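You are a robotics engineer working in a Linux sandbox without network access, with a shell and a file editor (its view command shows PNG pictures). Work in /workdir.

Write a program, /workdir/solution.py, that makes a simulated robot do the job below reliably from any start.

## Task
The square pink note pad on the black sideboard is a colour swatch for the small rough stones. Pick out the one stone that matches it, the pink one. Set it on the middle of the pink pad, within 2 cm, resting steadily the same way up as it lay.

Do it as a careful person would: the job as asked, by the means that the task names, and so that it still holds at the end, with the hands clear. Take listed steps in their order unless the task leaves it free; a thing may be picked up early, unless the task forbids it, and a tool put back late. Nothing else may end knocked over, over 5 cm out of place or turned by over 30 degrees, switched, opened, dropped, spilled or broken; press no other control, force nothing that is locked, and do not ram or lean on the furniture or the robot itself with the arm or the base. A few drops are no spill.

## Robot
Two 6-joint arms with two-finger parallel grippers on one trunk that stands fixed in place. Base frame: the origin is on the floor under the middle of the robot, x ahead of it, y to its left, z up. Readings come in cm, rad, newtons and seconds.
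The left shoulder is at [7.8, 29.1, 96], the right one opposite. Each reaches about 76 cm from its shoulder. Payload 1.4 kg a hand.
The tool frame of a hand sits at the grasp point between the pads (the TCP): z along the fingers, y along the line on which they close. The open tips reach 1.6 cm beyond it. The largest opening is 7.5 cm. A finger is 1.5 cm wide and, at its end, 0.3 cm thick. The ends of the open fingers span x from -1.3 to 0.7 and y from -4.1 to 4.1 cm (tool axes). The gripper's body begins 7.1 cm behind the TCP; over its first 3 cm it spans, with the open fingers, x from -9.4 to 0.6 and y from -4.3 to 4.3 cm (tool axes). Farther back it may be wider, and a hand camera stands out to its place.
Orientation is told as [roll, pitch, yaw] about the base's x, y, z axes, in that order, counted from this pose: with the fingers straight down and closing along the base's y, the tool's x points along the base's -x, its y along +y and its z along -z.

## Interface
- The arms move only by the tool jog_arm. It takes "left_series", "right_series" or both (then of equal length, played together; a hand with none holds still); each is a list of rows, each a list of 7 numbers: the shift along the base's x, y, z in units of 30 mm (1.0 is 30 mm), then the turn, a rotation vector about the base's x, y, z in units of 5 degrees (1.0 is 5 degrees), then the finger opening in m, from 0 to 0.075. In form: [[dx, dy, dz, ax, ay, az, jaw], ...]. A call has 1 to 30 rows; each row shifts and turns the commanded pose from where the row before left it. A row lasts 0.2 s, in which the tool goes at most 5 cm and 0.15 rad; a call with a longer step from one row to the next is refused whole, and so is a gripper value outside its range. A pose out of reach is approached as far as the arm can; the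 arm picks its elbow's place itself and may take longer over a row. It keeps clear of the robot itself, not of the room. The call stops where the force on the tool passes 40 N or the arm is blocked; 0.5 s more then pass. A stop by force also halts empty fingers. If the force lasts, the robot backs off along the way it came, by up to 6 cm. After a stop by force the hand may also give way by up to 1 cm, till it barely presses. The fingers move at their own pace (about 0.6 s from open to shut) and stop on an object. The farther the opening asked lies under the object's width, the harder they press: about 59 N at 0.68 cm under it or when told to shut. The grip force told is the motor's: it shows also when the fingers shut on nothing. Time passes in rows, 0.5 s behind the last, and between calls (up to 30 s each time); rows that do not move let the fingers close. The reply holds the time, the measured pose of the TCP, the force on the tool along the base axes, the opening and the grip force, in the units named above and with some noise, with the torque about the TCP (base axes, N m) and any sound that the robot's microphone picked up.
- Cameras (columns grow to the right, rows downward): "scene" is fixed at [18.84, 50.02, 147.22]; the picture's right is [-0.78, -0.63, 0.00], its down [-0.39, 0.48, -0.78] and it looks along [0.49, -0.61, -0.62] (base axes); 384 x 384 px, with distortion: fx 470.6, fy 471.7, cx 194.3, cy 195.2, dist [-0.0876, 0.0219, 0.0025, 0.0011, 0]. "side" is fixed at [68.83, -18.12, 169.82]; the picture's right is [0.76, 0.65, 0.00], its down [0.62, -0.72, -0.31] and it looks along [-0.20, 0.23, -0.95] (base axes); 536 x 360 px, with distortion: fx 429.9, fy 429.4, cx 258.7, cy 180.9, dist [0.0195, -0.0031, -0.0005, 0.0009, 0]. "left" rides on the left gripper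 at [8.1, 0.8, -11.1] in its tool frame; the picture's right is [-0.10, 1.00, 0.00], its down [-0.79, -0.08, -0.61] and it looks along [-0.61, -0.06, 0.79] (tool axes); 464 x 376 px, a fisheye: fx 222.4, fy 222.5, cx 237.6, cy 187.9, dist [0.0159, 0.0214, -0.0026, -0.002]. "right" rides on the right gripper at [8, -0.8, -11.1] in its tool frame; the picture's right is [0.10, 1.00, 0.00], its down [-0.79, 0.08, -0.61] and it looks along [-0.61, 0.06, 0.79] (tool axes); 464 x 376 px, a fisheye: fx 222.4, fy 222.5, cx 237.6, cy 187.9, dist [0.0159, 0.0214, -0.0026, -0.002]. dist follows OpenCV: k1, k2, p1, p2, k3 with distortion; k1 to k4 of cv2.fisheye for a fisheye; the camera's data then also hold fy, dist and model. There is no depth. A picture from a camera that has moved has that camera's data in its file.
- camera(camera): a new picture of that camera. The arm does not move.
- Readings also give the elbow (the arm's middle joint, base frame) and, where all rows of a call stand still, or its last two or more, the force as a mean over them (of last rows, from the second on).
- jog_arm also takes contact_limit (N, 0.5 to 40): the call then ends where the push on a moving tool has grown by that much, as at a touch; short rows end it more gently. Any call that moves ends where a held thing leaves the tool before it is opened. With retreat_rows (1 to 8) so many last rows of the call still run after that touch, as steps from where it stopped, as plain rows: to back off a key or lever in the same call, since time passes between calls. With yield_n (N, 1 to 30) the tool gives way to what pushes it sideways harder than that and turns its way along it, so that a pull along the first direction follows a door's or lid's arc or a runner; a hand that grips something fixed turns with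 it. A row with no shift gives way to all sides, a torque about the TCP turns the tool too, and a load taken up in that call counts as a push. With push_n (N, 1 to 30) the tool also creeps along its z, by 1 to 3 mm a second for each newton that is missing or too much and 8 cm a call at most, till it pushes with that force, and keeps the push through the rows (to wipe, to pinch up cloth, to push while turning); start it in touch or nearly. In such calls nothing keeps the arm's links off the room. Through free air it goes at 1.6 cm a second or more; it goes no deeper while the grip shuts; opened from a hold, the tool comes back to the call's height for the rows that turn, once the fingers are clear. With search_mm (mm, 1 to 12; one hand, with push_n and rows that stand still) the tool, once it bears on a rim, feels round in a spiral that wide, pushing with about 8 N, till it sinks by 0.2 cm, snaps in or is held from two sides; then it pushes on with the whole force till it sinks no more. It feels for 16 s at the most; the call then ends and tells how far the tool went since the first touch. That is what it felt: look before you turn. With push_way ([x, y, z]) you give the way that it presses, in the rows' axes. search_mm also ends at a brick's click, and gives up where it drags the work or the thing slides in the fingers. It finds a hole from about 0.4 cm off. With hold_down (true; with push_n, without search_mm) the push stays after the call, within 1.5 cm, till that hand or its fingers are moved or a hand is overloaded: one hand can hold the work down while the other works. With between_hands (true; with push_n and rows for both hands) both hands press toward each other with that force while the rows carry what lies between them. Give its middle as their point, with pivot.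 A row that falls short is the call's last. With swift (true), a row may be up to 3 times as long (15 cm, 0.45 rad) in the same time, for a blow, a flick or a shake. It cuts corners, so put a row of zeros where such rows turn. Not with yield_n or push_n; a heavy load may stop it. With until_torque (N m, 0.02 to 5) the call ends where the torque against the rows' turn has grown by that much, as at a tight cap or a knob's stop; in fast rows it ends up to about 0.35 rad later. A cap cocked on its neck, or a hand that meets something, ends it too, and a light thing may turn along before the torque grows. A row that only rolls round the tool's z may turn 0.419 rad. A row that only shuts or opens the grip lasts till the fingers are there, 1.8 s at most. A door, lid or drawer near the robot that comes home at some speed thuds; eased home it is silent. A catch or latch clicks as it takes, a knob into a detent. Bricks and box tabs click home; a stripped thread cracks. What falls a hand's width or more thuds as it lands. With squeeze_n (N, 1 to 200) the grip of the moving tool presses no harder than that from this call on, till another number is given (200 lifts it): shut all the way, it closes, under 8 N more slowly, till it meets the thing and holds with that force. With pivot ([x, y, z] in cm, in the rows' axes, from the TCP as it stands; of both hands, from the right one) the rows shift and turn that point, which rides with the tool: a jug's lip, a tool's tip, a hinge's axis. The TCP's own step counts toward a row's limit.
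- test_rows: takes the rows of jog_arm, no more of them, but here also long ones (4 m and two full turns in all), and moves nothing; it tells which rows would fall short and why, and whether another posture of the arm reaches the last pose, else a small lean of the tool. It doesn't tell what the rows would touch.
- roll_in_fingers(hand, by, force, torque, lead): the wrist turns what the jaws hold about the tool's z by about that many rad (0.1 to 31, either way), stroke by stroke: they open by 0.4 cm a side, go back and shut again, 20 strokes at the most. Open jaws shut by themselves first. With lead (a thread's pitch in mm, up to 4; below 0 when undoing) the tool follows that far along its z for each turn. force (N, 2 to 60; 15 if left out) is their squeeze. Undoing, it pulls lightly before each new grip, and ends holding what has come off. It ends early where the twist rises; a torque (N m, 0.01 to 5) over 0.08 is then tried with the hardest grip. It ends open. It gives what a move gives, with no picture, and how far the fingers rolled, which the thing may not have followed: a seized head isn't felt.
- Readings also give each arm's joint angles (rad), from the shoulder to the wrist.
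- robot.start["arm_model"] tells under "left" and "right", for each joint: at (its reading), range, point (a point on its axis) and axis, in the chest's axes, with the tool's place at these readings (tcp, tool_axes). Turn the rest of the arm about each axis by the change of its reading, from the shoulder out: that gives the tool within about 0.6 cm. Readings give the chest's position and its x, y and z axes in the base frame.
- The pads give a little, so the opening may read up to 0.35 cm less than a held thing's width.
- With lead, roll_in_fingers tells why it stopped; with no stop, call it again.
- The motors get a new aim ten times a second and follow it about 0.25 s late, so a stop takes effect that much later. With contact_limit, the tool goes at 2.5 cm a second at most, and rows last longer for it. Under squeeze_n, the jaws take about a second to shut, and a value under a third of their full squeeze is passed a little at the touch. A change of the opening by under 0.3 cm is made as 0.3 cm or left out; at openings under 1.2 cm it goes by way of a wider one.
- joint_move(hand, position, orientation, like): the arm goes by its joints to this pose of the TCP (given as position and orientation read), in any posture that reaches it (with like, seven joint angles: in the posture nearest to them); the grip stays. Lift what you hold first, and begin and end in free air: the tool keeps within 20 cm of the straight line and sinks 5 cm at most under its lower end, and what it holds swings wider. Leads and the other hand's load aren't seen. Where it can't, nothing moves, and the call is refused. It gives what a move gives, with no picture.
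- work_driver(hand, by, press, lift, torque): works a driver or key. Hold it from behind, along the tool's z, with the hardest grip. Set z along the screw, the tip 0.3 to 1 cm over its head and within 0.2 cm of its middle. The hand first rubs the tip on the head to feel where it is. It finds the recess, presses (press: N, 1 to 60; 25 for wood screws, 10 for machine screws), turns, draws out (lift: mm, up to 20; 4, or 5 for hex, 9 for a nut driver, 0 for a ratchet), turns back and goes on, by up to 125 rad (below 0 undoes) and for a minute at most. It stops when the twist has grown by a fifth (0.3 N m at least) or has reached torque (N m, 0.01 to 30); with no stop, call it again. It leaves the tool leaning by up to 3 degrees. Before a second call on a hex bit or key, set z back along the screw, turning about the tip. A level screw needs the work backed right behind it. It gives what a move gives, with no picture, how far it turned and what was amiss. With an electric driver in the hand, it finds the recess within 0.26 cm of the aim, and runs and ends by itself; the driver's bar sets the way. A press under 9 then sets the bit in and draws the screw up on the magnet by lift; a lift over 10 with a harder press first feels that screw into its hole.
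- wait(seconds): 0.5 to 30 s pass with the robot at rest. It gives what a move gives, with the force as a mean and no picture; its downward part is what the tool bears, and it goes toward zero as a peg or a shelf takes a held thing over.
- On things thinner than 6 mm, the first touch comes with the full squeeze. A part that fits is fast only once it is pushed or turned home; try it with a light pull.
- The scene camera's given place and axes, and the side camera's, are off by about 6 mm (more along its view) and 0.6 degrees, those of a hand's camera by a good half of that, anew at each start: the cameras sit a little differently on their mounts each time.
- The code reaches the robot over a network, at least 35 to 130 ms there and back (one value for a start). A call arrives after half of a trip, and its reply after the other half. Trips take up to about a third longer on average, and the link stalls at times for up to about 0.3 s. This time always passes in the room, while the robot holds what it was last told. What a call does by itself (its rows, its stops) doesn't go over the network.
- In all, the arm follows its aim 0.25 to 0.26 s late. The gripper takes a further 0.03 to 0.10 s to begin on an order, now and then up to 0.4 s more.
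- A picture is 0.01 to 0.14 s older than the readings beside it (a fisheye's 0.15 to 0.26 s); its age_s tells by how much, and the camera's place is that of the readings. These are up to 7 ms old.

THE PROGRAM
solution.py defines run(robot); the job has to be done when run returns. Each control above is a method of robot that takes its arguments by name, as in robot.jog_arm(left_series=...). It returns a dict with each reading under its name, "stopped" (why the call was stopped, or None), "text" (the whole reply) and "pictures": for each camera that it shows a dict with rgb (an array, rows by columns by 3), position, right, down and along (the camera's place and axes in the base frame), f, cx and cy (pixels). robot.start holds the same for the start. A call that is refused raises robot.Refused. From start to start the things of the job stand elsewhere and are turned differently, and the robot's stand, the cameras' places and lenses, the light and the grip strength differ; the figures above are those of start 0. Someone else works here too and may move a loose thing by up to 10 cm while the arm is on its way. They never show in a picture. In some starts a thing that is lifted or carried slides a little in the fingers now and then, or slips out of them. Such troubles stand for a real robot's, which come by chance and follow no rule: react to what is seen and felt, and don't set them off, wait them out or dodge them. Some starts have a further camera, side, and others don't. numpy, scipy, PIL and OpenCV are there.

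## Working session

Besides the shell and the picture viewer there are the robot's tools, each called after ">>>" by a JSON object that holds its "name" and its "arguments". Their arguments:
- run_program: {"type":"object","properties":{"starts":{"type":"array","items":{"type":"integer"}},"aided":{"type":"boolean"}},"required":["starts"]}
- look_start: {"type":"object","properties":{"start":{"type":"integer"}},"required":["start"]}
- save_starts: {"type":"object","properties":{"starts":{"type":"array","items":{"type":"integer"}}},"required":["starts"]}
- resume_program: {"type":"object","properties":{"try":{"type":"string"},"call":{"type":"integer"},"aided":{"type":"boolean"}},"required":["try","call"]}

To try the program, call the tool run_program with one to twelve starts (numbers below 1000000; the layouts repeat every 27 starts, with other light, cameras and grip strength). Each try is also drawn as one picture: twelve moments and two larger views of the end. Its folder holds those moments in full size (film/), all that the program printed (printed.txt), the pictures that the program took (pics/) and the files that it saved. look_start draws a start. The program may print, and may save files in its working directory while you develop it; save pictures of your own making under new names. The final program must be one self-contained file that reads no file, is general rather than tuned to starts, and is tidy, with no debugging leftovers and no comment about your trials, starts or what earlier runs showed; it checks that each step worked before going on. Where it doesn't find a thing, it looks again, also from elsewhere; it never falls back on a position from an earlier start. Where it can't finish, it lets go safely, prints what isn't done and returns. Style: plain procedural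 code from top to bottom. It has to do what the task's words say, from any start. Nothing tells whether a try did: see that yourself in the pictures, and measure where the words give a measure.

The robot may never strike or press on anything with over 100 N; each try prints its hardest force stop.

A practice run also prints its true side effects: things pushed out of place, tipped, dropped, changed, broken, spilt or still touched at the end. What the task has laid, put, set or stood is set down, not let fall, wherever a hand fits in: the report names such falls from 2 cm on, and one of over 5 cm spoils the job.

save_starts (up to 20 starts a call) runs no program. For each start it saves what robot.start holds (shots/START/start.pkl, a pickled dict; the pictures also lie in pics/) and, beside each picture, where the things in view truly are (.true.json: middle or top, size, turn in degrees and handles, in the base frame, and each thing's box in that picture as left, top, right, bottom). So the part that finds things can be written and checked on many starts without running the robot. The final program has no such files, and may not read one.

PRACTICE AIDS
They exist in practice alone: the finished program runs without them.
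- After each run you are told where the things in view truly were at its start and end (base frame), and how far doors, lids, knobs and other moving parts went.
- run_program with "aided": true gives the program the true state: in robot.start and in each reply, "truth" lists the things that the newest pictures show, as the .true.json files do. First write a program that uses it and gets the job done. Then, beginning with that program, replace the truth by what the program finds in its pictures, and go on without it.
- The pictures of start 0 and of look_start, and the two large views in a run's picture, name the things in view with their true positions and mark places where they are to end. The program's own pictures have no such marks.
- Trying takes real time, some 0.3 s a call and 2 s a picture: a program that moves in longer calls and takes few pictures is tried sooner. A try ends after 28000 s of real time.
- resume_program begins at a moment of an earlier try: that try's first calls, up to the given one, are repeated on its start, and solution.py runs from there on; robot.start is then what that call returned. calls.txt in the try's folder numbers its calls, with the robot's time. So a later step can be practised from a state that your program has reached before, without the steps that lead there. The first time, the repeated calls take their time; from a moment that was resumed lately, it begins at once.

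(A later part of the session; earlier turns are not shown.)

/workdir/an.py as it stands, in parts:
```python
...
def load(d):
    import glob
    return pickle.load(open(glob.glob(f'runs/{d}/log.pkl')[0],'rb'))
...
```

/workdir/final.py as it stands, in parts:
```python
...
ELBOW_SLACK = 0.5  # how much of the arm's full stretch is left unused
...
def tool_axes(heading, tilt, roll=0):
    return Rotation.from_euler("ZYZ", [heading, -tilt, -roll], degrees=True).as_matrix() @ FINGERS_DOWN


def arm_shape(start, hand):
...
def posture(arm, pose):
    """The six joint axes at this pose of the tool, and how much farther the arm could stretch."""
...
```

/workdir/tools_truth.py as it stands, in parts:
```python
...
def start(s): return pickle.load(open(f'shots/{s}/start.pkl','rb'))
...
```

```bash
cd /workdir && ls; cat x_move.py x_force.py; cat ed.py; cat an.py; cat pv.py; ls runs | tail -3; ls runs/030*
```

```text
__pycache__
an.py
ba.py
bh.py
build.sh
cam.py
colstat.py
core.py
crops.py
e2.py
e3.py
e4.py
e5.py
ed.py
est_test.py
ev.py
exp2_base.py
exp_base.py
faces.pkl
final.py
grid.py
ik.py
jj.py
kin.py
lagfit.py
lost.py
mont.py
ov.py
pics
pk.py
play.py
play2.py
play3.py
play4.py
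play5.py
pv.py
pv2.py
pz.py
reach27.py
ref.py
refc.py
replay.py
runs
shots
show.py
sl.py
slide.py
solution.py
src
src_v2
src_v3
src_v4
src_v5
src_v6
start0
t_det.py
t_f.py
t_f2.py
t_f3.py
t_f4.py
t_face.py
t_first.py
t_gc.py
t_grip.py
t_held.py
t_ik.py
t_init.py
t_lag.py
t_land.py
t_ncc.py
t_op.py
t_r2.py
t_r3.py
t_r4.py
t_r5.py
t_r6.py
t_r7.py
t_r8.py
t_r9.py
t_ring.py
t_settle.py
t_sh2.py
t_short.py
t_skid.py
t_st.py
t_tumble.py
t_v.py
t_var.py
tools_truth.py
v
v3_dev.py
why.py
x1.py
x_force.py
x_move.py
x_roll.py
x_top.py
zoom.py

# practice only: acts as if a thing had been moved just after the last look, by moving the belief instead
CASES = {(66.4, 11.1): 0}
_td = touch_down
ONCE = [True]
def _case(rig):
    return int(abs(rig.robot.start['left_position'][0]) * 100) % 6
_pick, _landing = pick, landing
def _shift(rig, name, by):
    v = rig.value[rig.latest[name]].copy(); v[:2] += by
    rig.latest[name] = (name, len(rig.prior)); add_unknown(rig, rig.latest[name], v, [.2, .2, .2, .02, .1][:len(v)]); print('FAKE', name, by, end='; ')
_measure = measure
def measure(rig, hand, name, stations):
    r = _measure(rig, hand, name, stations)
    if ONCE[0] and len(stations) == 3 and _case(rig) < 2:
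        ONCE[0] = False; _shift(rig, 'stone', [(-1.7, -5.0), (-1.5, 2.5)][_case(rig)])
    return r
def landing(rig, hand):
    if ONCE[0]:
        ONCE[0] = False; _shift(rig, 'pad', [(0, 3.2), (0, 4.6), (1, 6.5), (-1.5, -4.5)][_case(rig) - 2])
    return _landing(rig, hand)

# practice only: after the first delivery, turn the stone over twice regardless of its looks, then let the program recover
_like = likeness
FORCED = [2]
_transfer = transfer
def transfer(rig, hand):
    if rig.upset and FORCED[0] > 0 and hand == 'right': FORCED[0] -= 1
    _transfer(rig, hand)
    if FORCED[0] > 0 and off_middle(rig, where(rig, "stone")) < 4: rig.upset = True
def likeness(a, b):
    s = _like(a, b)
    return s - 1 if FORCED[0] > 0 else s
def rep(f,*pairs):
    f='src/'+f;s=open(f).read()
    for a,b in zip(pairs[::2],pairs[1::2]):
        assert a in s,(f,a); s=s.replace(a,b)
    open(f,'w').write(s)
def sub(f,a,b,new):
    f='src/'+f;s=open(f).read();i=s.index(a);j=s.index(b,i) if b else len(s);open(f,'w').write(s[:i]+new+s[j:])
import sys,pickle
exec(open('final.py').read())
np.set_printoptions(precision=1,suppress=True,linewidth=200,floatmode='fixed')
def load(d):
    import glob
    return pickle.load(open(glob.glob(f'runs/{d}/log.pkl')[0],'rb'))
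def tr(S,L):
    T={t['name']:t for t in S.get('truth',[])};rd=S;n=0
    for e in L:
        if e['call']!='note':
            n+=1
            for t in e['reply'].get('truth',[]): T[t['name']]=t
            if 'left_position' in e['reply']: rd=e['reply']
        yield n,e,T,rd
def tpose(S,rd,h,value):
    rig=SimpleNamespace(reading=rd,arms={h:arm_shape(S,h)},value=value);return true_pose(rig,h)
if __name__=='__main__':
    S,L=load(sys.argv[1]);kinds=sys.argv[2];lo,hi=(map(int,sys.argv[3:5]) if len(sys.argv)>3 else(0,999))
    for n,e,T,rd in tr(S,L):
        if not lo<=n<=hi: continue
        st=T.get('rhodonite stone',dict(centre=[0,0,0],yaw=0,tilt=0));pd=T.get('sticky notes',dict(centre=[0,0,0]))
        if e['call']=='note' and 'n' in kinds and e['name']!='face':
            v=e['value'][e['key']];X=np.array(st['centre'] if e['name']=='stone' else np.add(pd['centre'],[0,0,.5]))
            print(n,'  ',e['camera'],e['key'],'dm %.1f'%e['dm'],'err',v[:3]-X,v[4:],'dq',np.degrees(e['value'][(e['camera'] if e['camera'] in HANDS else 'left')+' joints']))
        if e['call']=='jog_arm' and 'j' in kinds:
            h='left' if 'left_series' in e['args'] else 'right';p,R=tpose(S,rd,h,e['value'])
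            print(n,h[0],e['stack'].replace('do_job/','').replace('/jog','').replace('/move',''),p,'t%.0f'%np.degrees(np.arccos(-R[2,2])),'w',rd[h+'_gripper_width'],'lag',e['command'][h][0]-rd[h+'_position'],'st',st['centre'],st['tilt'],(rd['stopped'] or '')[:60],'SHORT' if 'out of reach' in rd['text'] else '')
        if e['call']=='camera' and 'c' in kinds: print(n,'camera',e['args']['camera'],e['stack'])
# pv.py cols run:call,call ... ; draws patches
from an import *
from grid import grid
ims=[];lab=[];zoom=float(sys.argv[2])
for a in sys.argv[3:]:
    d,cs=a.split(':');S,L=load(d);E=[(n,e) for n,e,T,rd in tr(S,L) if e['call']=='camera']
    if cs=='all': sel=E
    elif cs[0]=='-': sel=[E[int(c)] for c in cs.split(',')]
    else: sel=[x for x in E if str(x[0]) in cs.split(',')]
    for n,e in sel:
        p=list(e['reply']['pictures'].values())[0];im=(255*(p['rgb']/255.)**.8).astype(np.uint8)
        if zoom>0:
          for px in pink_patches(p,.18,.5,.8): im[px[:,1],px[:,0]]=(0,120,255)
          for px in pink_patches(p,.26,.3,.3): im[px[:,1],px[:,0]]=(0,255,0)
        if p.get('model')=='fisheye': im=im[30:210,:400]
        ims.append(cv2.resize(im[...,::-1],None,fx=abs(zoom),fy=abs(zoom),interpolation=cv2.INTER_AREA if abs(zoom)<1 else cv2.INTER_CUBIC));lab.append(f'{d} {n}')
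grid(ims,int(sys.argv[1]),'v/a.png',lab)
030_start83
030_start85
030_start86
runs/030_start71:
calls.txt
film
film.png
log.pkl
pics
printed.txt
solution.py

runs/030_start72:
calls.txt
film
film.png
log.pkl
pics
printed.txt
solution.py

runs/030_start73:
calls.txt
film
film.png
log.pkl
pics
printed.txt
solution.py

runs/030_start74:
calls.txt
film
film.png
log.pkl
pics
printed.txt
solution.py

runs/030_start75:
calls.txt
film
film.png
log.pkl
pics
printed.txt
solution.py

runs/030_start78:
calls.txt
film
film.png
log.pkl
pics
printed.txt
solution.py

runs/030_start82:
calls.txt
film
film.png
log.pkl
pics
printed.txt
solution.py

runs/030_start83:
calls.txt
film
film.png
log.pkl
pics
printed.txt
solution.py

runs/030_start85:
calls.txt
film
film.png
log.pkl
pics
printed.txt
solution.py

runs/030_start86:
calls.txt
film
film.png
log.pkl
pics
printed.txt
solution.py
```

```bash
cd /workdir && export OMP_NUM_THREADS=1 OPENBLAS_NUM_THREADS=1; cp -r src src_v7; for s in 83 85 86; do echo == $s; head -c 1800 runs/030_start$s/printed.txt; echo; done; python an.py 030_start86 j 0 110 | cut -c1-190 | awk 'NR%1==0' | grep -v "touch_down\b.*lag" | head -60
```

```text
== 83
l off 25.8
; l down 0.5; FAKE pad (1, 6.5); l down -0.9; MOVED pad [-0.84 -6.53  0.  ] t 87.8; l off 4.8
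; r off 6.0
; r down 0.1; NO GRIP; r off 8.4
; T0 like 0.89; Not done: the pink stone is not set on the pad as asked; row 1 steps farther than a row can; nothing moved
Traceback (most recent call last):
  File "solution.py", line 930, in run
    try: _run(Tap(robot))
         ~~~~^^^^^^^^^^^^
  File "solution.py", line 860, in run
    park(rig, hand)
    ~~~~^^^^^^^^^^^
  File "solution.py", line 646, in park
    move(rig, hand, (np.r_[position[:2] - 4 * level(heading_to(rig, hand, position))[:2], base[2] + 3], axes))
    ~~~~^^^^^^^^^^^^^^^^^^^^^^^^^^^^^^^^^^^^^^^^^^^^^^^^^^^^^^^^^^^^^^^^^^^^^^^^^^^^^^^^^^^^^^^^^^^^^^^^^^^^^^
  File "solution.py", line 562, in move
    return jog(rig, hand, poses)
  File "solution.py", line 542, in jog
    rig.reading = rig.robot.jog_arm(**{hand + "_series": rows + [[0.0] * 6 + jaw] * still}, **options)
                  ~~~~~~~~~~~~~~~~~^^^^^^^^^^^^^^^^^^^^^^^^^^^^^^^^^^^^^^^^^^^^^^^^^^^^^^^^^^^^^^^^^^^
  File "solution.py", line 891, in f
    r = getattr(s._r, n)(**k)
Refused: row 1 steps farther than a row can; nothing moved
ve
    return jog(rig, hand, poses)
  File "solution.py", line 542, in jog
    rig.reading = rig.robot.jog_arm(**{hand + "_series": rows + [[0.0] * 6 + jaw] * still}, **options)
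                  ~~~~~~~~~~~~~~~~~^^^^^^^^^^^^^^^^^^^^^^^^^^^^^^^^^^^^^^^^^^^^^^^^^^^^^^^^^^^^^^^^^^^
  File "solution.py", line 891, in f
    r = getattr(s._r, n)(**k)
    return self._answer
== 85
l off 23.7
; l down 0.5; FAKE pad (1, 6.5); l down -0.5; MOVED pad [-1.06 -6.93 -0.  ] t 89.5; l off 5.4
; r off 6.0
; r down 0.3; NO GRIP; r off 6.8
; T0 like 0.85; r down 0.4; NO GRIP; r off 8.9
; l off 9.5
; T0 like 0.87; l down 1.9; NO GRIP; l off 9.4
; T0 like 0.85; l down 2.0; NO GRIP; l off 9.5
; T0 like 0.88; l down 1.8; NO GRIP; l off 9.5
; T0 like 0.87; l down 1.8; NO GRIP; l off 9.5
; T0 like 0.87; l down 2.0; NO GRIP; l off 9.5
; T0 like 0.87; l down 1.7; NO GRIP; l off 9.5
; T0 like 0.87; l down 1.7; NO GRIP; l off 9.6
; T0 like 0.81; l down 1.7; NO GRIP; l off 9.6
; T0 like 0.79; l down 1.5; NO GRIP; l off 9.6
; T0 like 0.83; l down 1.7; NO GRIP; l off 9.6
; T0 like 0.78; l down 1.5; NO GRIP; l off 9.6
; Not done: the pink stone is not set on the pad as asked; the stone lies 9.6 cm from the pad's middle, and maybe not the way up that it lay

== 86
l off 20.7
; l down 0.1; UNDELIVERED LOST; l off 11.8
; r off 11.8
; T169 like 0.53; r down 0.0; UNDELIVERED LOST; r off 5.0
; T0 like 0.50; r down 2.6; NO GRIP; r off 6.3
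; T0 like 0.60; r down 2.5; NO GRIP; r off 6.4
; T0 like 0.59; r down 2.0; NO GRIP; r off 6.6
; T0 like 0.57; r down 2.6; NO GRIP; r off 6.4
; T0 like 0.59; r down 2.1; NO GRIP; r off 6.5
; T0 like 0.51; MOVED stone [-4.42 -2.77 -0.  ] t 424.6; MOVED stone [ 3.51  3.01 -0.  ] t 433.0; r down 1.8; NO GRIP; r off 6.7
; T0 like 0.49; r down 2.4; NO GRIP; r off 6.4
; T0 like 0.48; r down 2.4; NO GRIP; r off 6.4
; T0 like 0.52; r down 2.2; NO GRIP; r off 6.3
; T0 like 0.49; r down 2.3; NO GRIP; r off 5.9
; T0 like 0.49; r down 2.1; NO GRIP; r off 6.0
; T0 like 0.50; r down 1.9; NO GRIP; r off 6.1
; Not done: the pink stone is not set on the pad as asked; the stone lies 6.1 cm from the pad's middle, and maybe not the way up that it lay

1 r park [ 26.4 -29.9 101.8] t1 w 7.5 lag [-0.3 -0.1 -0.0] st [66.4, 6.1, 83.5] 0  
2 l f/survey/measure/measure [ 53.6  10.9 100.6] t30 w 6.0 lag [-0.0 -0.1 -0.4] st [66.4, 6.1, 83.5] 0  
4 l f/survey/measure/measure [54.2 -7.7 99.5] t45 w 6.0 lag [-0.1 -0.3 -0.5] st [66.4, 6.1, 83.5] 0  
6 l top_face/measure/measure [63.7 -3.7 91.7] t40 w 3.0 lag [0.2 0.1 0.6] st [66.4, 6.1, 83.5] 0  
8 l transfer/f/pick/measure/measure [51.0 -5.1 96.6] t33 w 6.0 lag [-0.1 -0.1  0.5] st [66.4, 6.1, 83.5] 0  
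10 l transfer/f/pick/measure/measure [61.3 -3.8 92.1] t50 w 6.0 lag [ 0.2  0.3 -1.1] st [66.4, 6.1, 83.5] 0  
12 l transfer/f/pick/measure/measure [66.0  5.5 90.8] t50 w 6.0 lag [-0.1  0.2 -0.7] st [66.4, 6.1, 83.5] 0  
29 l transfer/f/pick/set_jaw [65.3  6.0 84.3] t50 w 3.04 lag [-0.2  0.3 -0.3] st [66.3, 6.0, 83.5] 0  
30 l transfer/f/deliver/rise/settle [65.7  5.8 88.2] t53 w 3.04 lag [ 0.3 -0.2  1.6] st [66.7, 5.8, 87.3] 3  
31 l transfer/f/deliver/rise/settle [65.9  5.7 89.0] t54 w 3.04 lag [ 0.3 -0.1  1.4] st [66.9, 5.7, 88.1] 3  
32 l transfer/f/deliver/settle [62.9 -6.8 88.2] t53 w 0.0 lag [-0.4 -1.9 -0.4] st [67.0, -4.3, 83.5] 169 stopped in row 10 (left hand): the held thing left the tool; 
33 l transfer/let_go/set_jaw [62.9 -6.7 88.2] t53 w 4.01 lag [-0.0 -0.1  0.0] st [67.0, -4.3, 83.5] 169  
34 l transfer/let_go/rise/settle [63.2 -6.9 93.5] t57 w 4.01 lag [ 0.0 -0.1  1.7] st [67.0, -4.3, 83.5] 169  
35 l transfer/let_go/rise/settle [63.3 -6.9 94.4] t58 w 4.01 lag [-0.1 -0.1 -0.6] st [67.0, -4.3, 83.5] 169  
36 l f/survey/measure/measure [ 51.1   0.8 100.6] t32 w 6.0 lag [-0.2  0.2  0.7] st [67.0, -4.3, 83.5] 169  
38 l f/survey/measure/measure [54.5 -9.5 97.0] t46 w 6.0 lag [-0.2  0.0 -0.3] st [67.0, -4.3, 83.5] 169  
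40 l park [51.7 -7.0 99.2] t45 w 6.0 lag [-0.3  0.1  0.6] st [67.0, -4.3, 83.5] 169  
41 l park [ 26.1  29.9 101.7] t1 w 6.0 lag [-0.1  0.2  0.1] st [67.0, -4.3, 83.5] 169  
42 r f/survey/measure/measure [ 53.1 -10.5 100.3] t30 w 6.0 lag [-0.3  0.1 -0.4] st [67.0, -4.3, 83.5] 169  
44 r f/survey/measure/measure [ 53.0 -16.8  97.7] t36 w 6.0 lag [-0.3 -0.2  0.5] st [67.0, -4.3, 83.5] 169  
46 r top_face/measure/measure [64.8  4.6 90.3] t41 w 3.0 lag [-0.6  0.2 -0.7] st [67.0, -4.3, 83.5] 169  
48 r transfer/f/pick/measure/measure [51.4  6.3 95.7] t34 w 6.0 lag [-0.3  0.0  0.7] st [67.0, -4.3, 83.5] 169  
50 r transfer/f/pick/measure/measure [61.8  4.8 91.1] t49 w 6.0 lag [ 0.0 -0.1 -0.7] st [67.0, -4.3, 83.5] 169  
52 r transfer/f/pick/measure/measure [66.5 -4.0 90.5] t49 w 6.0 lag [ 0.1 -0.4 -0.5] st [67.0, -4.3, 83.5] 169  
68 r transfer/f/pick/set_jaw [66.2 -4.5 84.1] t50 w 2.98 lag [-0.4 -0.3 -0.6] st [67.0, -4.3, 83.5] 169  
69 r transfer/f/deliver/rise/settle [67.0 -4.2 88.0] t54 w 2.93 lag [-0.1 -0.1  1.6] st [67.7, -3.9, 87.1] 168  
70 r transfer/f/deliver/rise/settle [67.0 -4.2 88.7] t54 w 2.93 lag [-0.2 -0.1  1.4] st [67.7, -4.0, 87.8] 168  
71 r transfer/f/deliver/settle [ 61.9 -13.8  88.5] t50 w 0.0 lag [-0.6 -1.1  0.9] st [63.4, -8.5, 83.0] 0 stopped in row 9 (right hand): the held thing left the tool; 
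72 r transfer/let_go/set_jaw [ 61.9 -13.8  88.5] t50 w 4.01 lag [ 0.0  0.0 -0.0] st [63.4, -8.5, 83.0] 0  
73 r transfer/let_go/rise/settle [ 62.2 -13.7  94.2] t56 w 4.01 lag [0.1 0.0 1.2] st [63.4, -8.5, 83.0] 0  
74 r f/survey/measure/measure [ 48.0 -17.8 101.1] t30 w 6.0 lag [-0.1  0.0  0.5] st [63.4, -8.5, 83.0] 0  
76 r top_face/measure/measure [59.7 -1.9 90.6] t39 w 3.0 lag [ 0.1  0.4 -0.4] st [63.4, -8.5, 83.0] 0  
78 r transfer/f/pick/measure/measure [47.4 -0.0 96.0] t30 w 6.0 lag [-0.1  0.0  0.8] st [63.4, -8.5, 83.0] 0  
80 r transfer/f/pick/measure/measure [58.7 -0.1 91.2] t50 w 6.0 lag [-0.1 -0.2 -1.1] st [63.4, -8.5, 83.0] 0  
82 r transfer/f/pick/measure/measure [62.7 -8.8 90.6] t50 w 6.0 lag [ 0.1 -0.1 -1.1] st [63.4, -8.5, 83.0] 0  
90 r transfer/let_go/rise/settle [63.5 -8.5 92.2] t63 w 4.2 lag [-0.1  0.1  0.8] st [63.4, -8.5, 83.0] 0  
91 r f/survey/measure/measure [ 48.8 -14.1  99.7] t30 w 6.0 lag [-0.1  0.1  0.8] st [63.4, -8.5, 83.0] 0  
93 r top_face/measure/measure [61.0 -0.4 89.4] t39 w 3.02 lag [ 0.0  0.3 -0.4] st [63.4, -8.5, 83.0] 0  
95 r transfer/f/pick/measure/measure [48.4  1.4 95.1] t30 w 6.02 lag [-0.2 -0.1  0.6] st [63.4, -8.5, 83.0] 0  
97 r transfer/f/pick/measure/measure [58.5  0.0 91.3] t50 w 6.02 lag [ 0.1 -0.2 -1.2] st [63.4, -8.5, 83.0] 0  
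99 r transfer/f/pick/measure/measure [62.7 -8.6 90.7] t50 w 6.02 lag [-0.0 -0.1 -1.2] st [63.4, -8.5, 83.0] 0  
```

View /workdir/runs/030_start86/film.png

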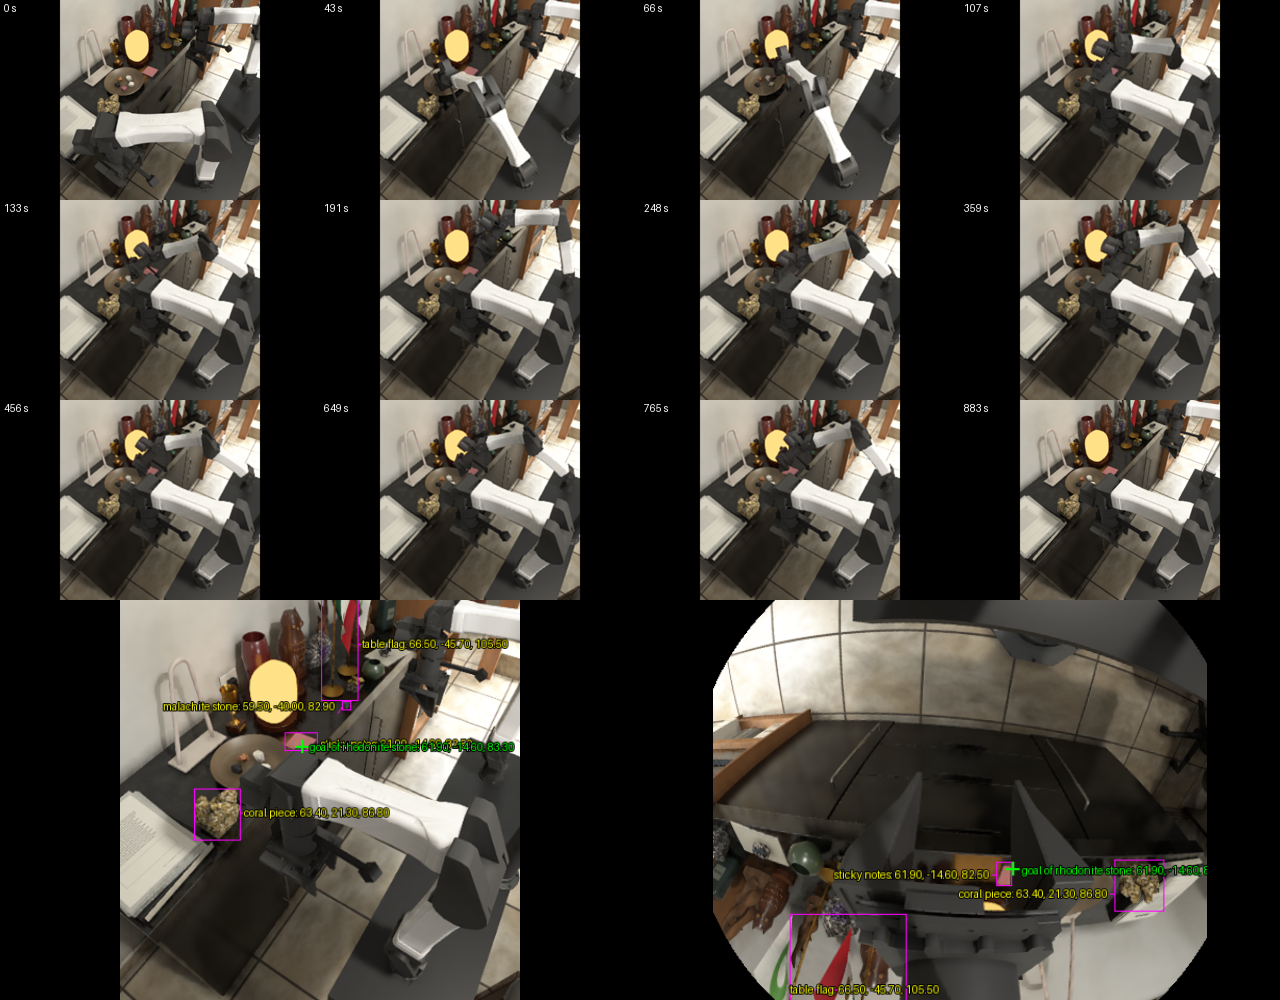

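```bash
cd /workdir && export OMP_NUM_THREADS=1 OPENBLAS_NUM_THREADS=1; cat lost.py; python lost.py '0[123]*' 2>&1 | cut -c1-200 | tail -50
```

```text
# all holds of the given runs: how long, how far, and how they ended
from an import *
import glob
for a in sys.argv[1:]:
  for f in sorted(glob.glob('runs/'+a)):
    d=f[5:]
    try: S,L=load(d)
    except Exception: continue
    hold=None;out=[]
    for n,e,T,rd in tr(S,L):
        if e['call']!='jog_arm' or 'rhodonite stone' not in T: continue
        h='left' if 'left_series' in e['args'] else 'right';st=T['rhodonite stone'];jaw=e['args'][h+'_series'][-1][-1];w=rd[h+'_gripper_width']
        if jaw==0 and hold is None and w>1.2 and 'pick' in e['stack']: hold=(n,rd['clock'],np.array(st['centre']),w,rd[h+'_gripper_force'])
        elif hold and (jaw>0 or 'left the tool' in (rd['stopped'] or '')):
            if jaw==0: out.append('%s LOST call %d after %.1fs w0 %.2f F %.0f from %s to %s tilt %d in %s'%(h,n,rd['clock']-hold[1],hold[3],hold[4],hold[2],np.array(st['centre']),st['tilt'],e['stack'].split('/')[3:-1]))
            else: out.append('ok %.0fs'%(rd['clock']-hold[1]))
            hold=None
    if any('LOST' in o for o in out) or len(sys.argv)<2: print(d,*out,sep='\n   ')
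   left LOST call 24 after 3.1s w0 2.78 F 13 from [66.4 16.1 83.5] to [67.2 16.7 83.5] tilt 0 in ['deliver', 'rise', 'settle', 'move']
   ok 35s
   right LOST call 106 after 2.1s w0 2.94 F 12 from [60.2 -8.9 84.0] to [63.0 -8.3 84.0] tilt 0 in ['deliver', 'rise', 'settle', 'move']
   ok 35s
   ok 2s
   ok 31s
   ok 30s
   ok 37s
027_start58
   left LOST call 23 after 2.1s w0 2.18 F 9 from [66.2 15.9 83.6] to [66.1 16.1 83.5] tilt 0 in ['deliver', 'rise', 'settle', 'move']
   left LOST call 47 after 2.4s w0 2.07 F 9 from [65.8 16.0 83.6] to [65.8 16.3 83.5] tilt 0 in ['deliver', 'rise', 'settle', 'move']
   ok 30s
   ok 38s
   ok 37s
   ok 35s
028_start50
   left LOST call 25 after 3.0s w0 2.86 F 12 from [66.1  6.2 83.5] to [66.2  6.1 83.5] tilt 0 in ['rise', 'settle', 'move']
   ok 35s
028_start61
   left LOST call 24 after 2.0s w0 2.81 F 13 from [66.3 15.9 83.5] to [65.0 16.6 83.5] tilt 0 in ['rise', 'settle', 'move']
   left LOST call 49 after 2.1s w0 2.81 F 14 from [65.0 16.5 83.5] to [64.0 17.4 83.5] tilt 0 in ['rise', 'settle', 'move']
   ok 36s
029_start68
   ok 27s
   ok 34s
   right LOST call 117 after 3.0s w0 2.99 F 14 from [ 55.7 -10.4  84.0] to [ 55.2 -11.8  84.0] tilt 169 in ['deliver', 'rise', 'settle', 'move']
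   ok 33s
   ok 27s
029_start70
   ok 40s
   ok 32s
   ok 35s
   ok 36s
   ok 32s
   ok 37s
   ok 36s
   ok 41s
   ok 37s
   right LOST call 436 after 37.5s w0 2.94 F 13 from [53.7 -5.9 84.0] to [59.1 -7.9 84.0] tilt 0 in ['deliver', 'touch_down']
   ok 30s
030_start75
   left LOST call 24 after 2.4s w0 3.85 F 9 from [61.4 11.1 83.5] to [61.4 11.1 83.5] tilt 0 in ['deliver', 'rise', 'settle', 'move']
   ok 32s
030_start78
   ok 28s
   right LOST call 68 after 2.0s w0 2.95 F 12 from [ 61.2 -15.5  84.0] to [ 62.1 -14.5  84.0] tilt 0 in ['deliver', 'rise', 'settle', 'move']
   ok 27s
030_start86
   left LOST call 32 after 6.9s w0 3.04 F 7 from [66.3  6.0 83.5] to [67.0 -4.3 83.5] tilt 169 in ['deliver', 'settle', 'move']
   right LOST call 71 after 6.8s w0 2.98 F 9 from [67.0 -4.3 83.5] to [63.4 -8.5 83.0] tilt 0 in ['deliver', 'settle', 'move']
```

```bash
cd /workdir && export OMP_NUM_THREADS=1 OPENBLAS_NUM_THREADS=1; python lost.py '0[123]*' 2>&1 | grep -v "^   ok" | sed 's/\[.deliver.*//; s/in \[.*//' | cut -c1-150 | head -70
```

```text
015_start26
   left LOST call 219 after 10.3s w0 2.80 F 15 from [66.4 10.4 83.5] to [57.8 -2.4 83.1] tilt 117 
018_start19
   left LOST call 22 after 2.0s w0 2.77 F 12 from [66.4 16.2 83.5] to [66.1 16.4 83.5] tilt 0 
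018_start26
   left LOST call 25 after 5.1s w0 2.80 F 9 from [66.2 10.8 83.5] to [63.5  2.8 83.5] tilt 0 
019_start11
   right LOST call 71 after 1.6s w0 2.62 F 10 from [ 61.7 -16.2  84.0] to [ 61.8 -16.2  84.0] tilt 0 
019_start26
   left LOST call 24 after 2.9s w0 2.90 F 13 from [66.3 10.8 83.5] to [66.1 10.8 83.5] tilt 0 
019_start27
   left LOST call 22 after 5.3s w0 2.78 F 15 from [66.4 16.1 83.5] to [64.5  7.5 83.5] tilt 172 
   left LOST call 55 after 22.1s w0 3.10 F 16 from [64.5  7.6 83.5] to [ 61.0 -15.9  84.0] tilt 169 
020_start19
   left LOST call 24 after 6.5s w0 2.77 F 26 from [66.5 16.0 83.6] to [63.3  8.3 83.6] tilt 117 
   left LOST call 64 after 1.9s w0 1.89 F 27 from [63.6  8.2 84.1] to [65.4  8.7 83.7] tilt 122 
   left LOST call 113 after 2.1s w0 2.66 F 27 from [64.9  8.7 83.6] to [66.3  9.8 83.5] tilt 169 
020_start35
   left LOST call 27 after 6.3s w0 2.83 F 29 from [51.5 15.9 83.6] to [55.6 12.1 83.5] tilt 0 
021_start40
   left LOST call 25 after 6.0s w0 2.70 F 14 from [66.3 11.2 83.5] to [70.6  5.4 83.5] tilt 172 
022_start44
   left LOST call 29 after 4.1s w0 2.81 F 13 from [66.1 10.7 83.5] to [65.3 13.2 83.6] tilt 117 in 
   left LOST call 52 after 1.9s w0 2.64 F 13 from [65.2 12.7 83.6] to [64.9 12.4 83.6] tilt 117 in 
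   left LOST call 78 after 6.8s w0 2.11 F 10 from [64.8 11.6 83.9] to [66.6  1.1 83.5] tilt 0 in 
024_start43
   right LOST call 144 after 15.4s w0 3.49 F 11 from [55.4 -4.5 84.0] to [55.6 -6.7 84.6] tilt 100 
025_start48
   left LOST call 26 after 6.8s w0 2.82 F 10 from [61.2 10.8 83.5] to [58.1 -8.0 83.0] tilt 172 in 
025_start50
   left LOST call 25 after 2.3s w0 2.83 F 15 from [66.1  6.1 83.5] to [66.2  5.8 83.5] tilt 0 in 
   left LOST call 64 after 2.2s w0 2.41 F 10 from [66.1  6.0 83.6] to [65.9  6.1 83.5] tilt 0 in 
   right LOST call 297 after 4.2s w0 2.63 F 11 from [ 59.7 -18.5  84.0] to [ 57.4 -17.4  84.0] tilt 0 in 
025_start51
   left LOST call 37 after 1.3s w0 1.79 F 10 from [66.0  6.3 83.6] to [66.1  6.6 83.5] tilt 0 in 
026_start11
   right LOST call 107 after 12.4s w0 2.54 F 9 from [ 63.5 -16.3  84.0] to [ 64.4 -19.5  84.4] tilt 69 in 
026_start45
   right LOST call 222 after 2.2s w0 3.05 F 12 from [57.0 -7.0 83.1] to [57.8 -7.6 83.1] tilt 117 in 
026_start47
   left LOST call 33 after 5.4s w0 2.75 F 12 from [66.3 15.9 83.5] to [67.6 12.4 83.8] tilt 24 in 
026_start50
   right LOST call 74 after 1.7s w0 2.72 F 13 from [ 59.2 -17.3  84.0] to [ 59.7 -16.9  84.0] tilt 0 in 
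   right LOST call 99 after 2.8s w0 2.66 F 13 from [ 59.5 -16.6  84.0] to [ 59.6 -16.5  84.0] tilt 0 in 
027_start11
   left LOST call 35 after 9.6s w0 2.69 F 8 from [66.1  5.8 83.5] to [ 63.9 -10.7  83.2] tilt 147 in 
027_start53
   left LOST call 25 after 1.9s w0 2.83 F 14 from [66.2 11.1 83.5] to [66.5 11.3 83.5] tilt 0 in 
027_start55
   left LOST call 25 after 1.9s w0 1.94 F 9 from [65.7 11.1 83.5] to [65.7 11.3 83.5] tilt 0 in 
   left LOST call 65 after 26.1s w0 2.40 F 13 from [65.7 11.3 83.6] to [ 58.6 -11.7  84.0] tilt 0 in 
027_start57
   left LOST call 24 after 3.1s w0 2.78 F 13 from [66.4 16.1 83.5] to [67.2 16.7 83.5] tilt 0 in 
   right LOST call 106 after 2.1s w0 2.94 F 12 from [60.2 -8.9 84.0] to [63.0 -8.3 84.0] tilt 0 in 
027_start58
   left LOST call 23 after 2.1s w0 2.18 F 9 from [66.2 15.9 83.6] to [66.1 16.1 83.5] tilt 0 in 
   left LOST call 47 after 2.4s w0 2.07 F 9 from [65.8 16.0 83.6] to [65.8 16.3 83.5] tilt 0 in 
028_start50
   left LOST call 25 after 3.0s w0 2.86 F 12 from [66.1  6.2 83.5] to [66.2  6.1 83.5] tilt 0 
028_start61
   left LOST call 24 after 2.0s w0 2.81 F 13 from [66.3 15.9 83.5] to [65.0 16.6 83.5] tilt 0 
   left LOST call 49 after 2.1s w0 2.81 F 14 from [65.0 16.5 83.5] to [64.0 17.4 83.5] tilt 0 
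029_start68
   right LOST call 117 after 3.0s w0 2.99 F 14 from [ 55.7 -10.4  84.0] to [ 55.2 -11.8  84.0] tilt 169 in 
029_start70
   right LOST call 436 after 37.5s w0 2.94 F 13 from [53.7 -5.9 84.0] to [59.1 -7.9 84.0] tilt 0 in 
030_start75
   left LOST call 24 after 2.4s w0 3.85 F 9 from [61.4 11.1 83.5] to [61.4 11.1 83.5] tilt 0 in 
030_start78
   right LOST call 68 after 2.0s w0 2.95 F 12 from [ 61.2 -15.5  84.0] to [ 62.1 -14.5  84.0] tilt 0 in 
```

```bash
cd /workdir && export OMP_NUM_THREADS=1 OPENBLAS_NUM_THREADS=1; cat > t_yaw.py <<'E'
from an import *
S=pickle.load(open('shots/0/start.pkl','rb'))
arm=arm_shape(S,'right');print(arm.base)
for tilt in (34,40,46,50,58):
    out=[]
    for yaw in (0,10,20,30,40,50):
        d=50
        while posture(arm,(np.r_[arm.base[:2]+[d,0],84.0],tool_axes(yaw,tilt))).slack>ELBOW_SLACK: d+=.1
        out.append(d)
    print(tilt,np.array(out))
E
python t_yaw.py; grep -h "" runs/028_*/printed.txt | cut -c1-150 | head -60
```

```text
[  6.0 -30.0  96.0]
34 [61.9 61.7 61.3 60.5 59.5 58.1]
40 [64.4 64.2 63.7 62.7 61.4 59.7]
46 [66.8 66.6 65.9 64.8 63.3 61.3]
50 [68.3 68.1 67.4 66.2 64.5 62.3]
58 [71.0 70.8 70.0 68.7 66.8 64.4]
pick l 50 0.3; set 0.2; off 0.6
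pick l 50 -0.2; LOST; off 25.4
T0 like 0.90; pick l 50 -0.1; set -0.2; off 0.5
pick l 50 0.1; set -0.2; off 0.4
pick l 50 -0.1; set -0.2; off 0.2
pick l 50 0.0; set -0.2; off 0.9
pick l 50 0.3; set 0.2; off 0.6
pick l 50 0.5; set 0.4; off 0.4
pick l 50 -0.1; set -0.0; off 0.5
pick l 50 0.4; LOST; off 34.1
T0 like 0.90; pick l 50 0.3; LOST; off 34.9
T0 like 0.90; pick l 50 0.8; set 0.6; off 0.6
pick l 50 -0.5; set -0.4; off 0.6
pick l 50 0.3; set 0.0; off 0.5
pick l 50 -0.1; set -0.3; off 0.3
```

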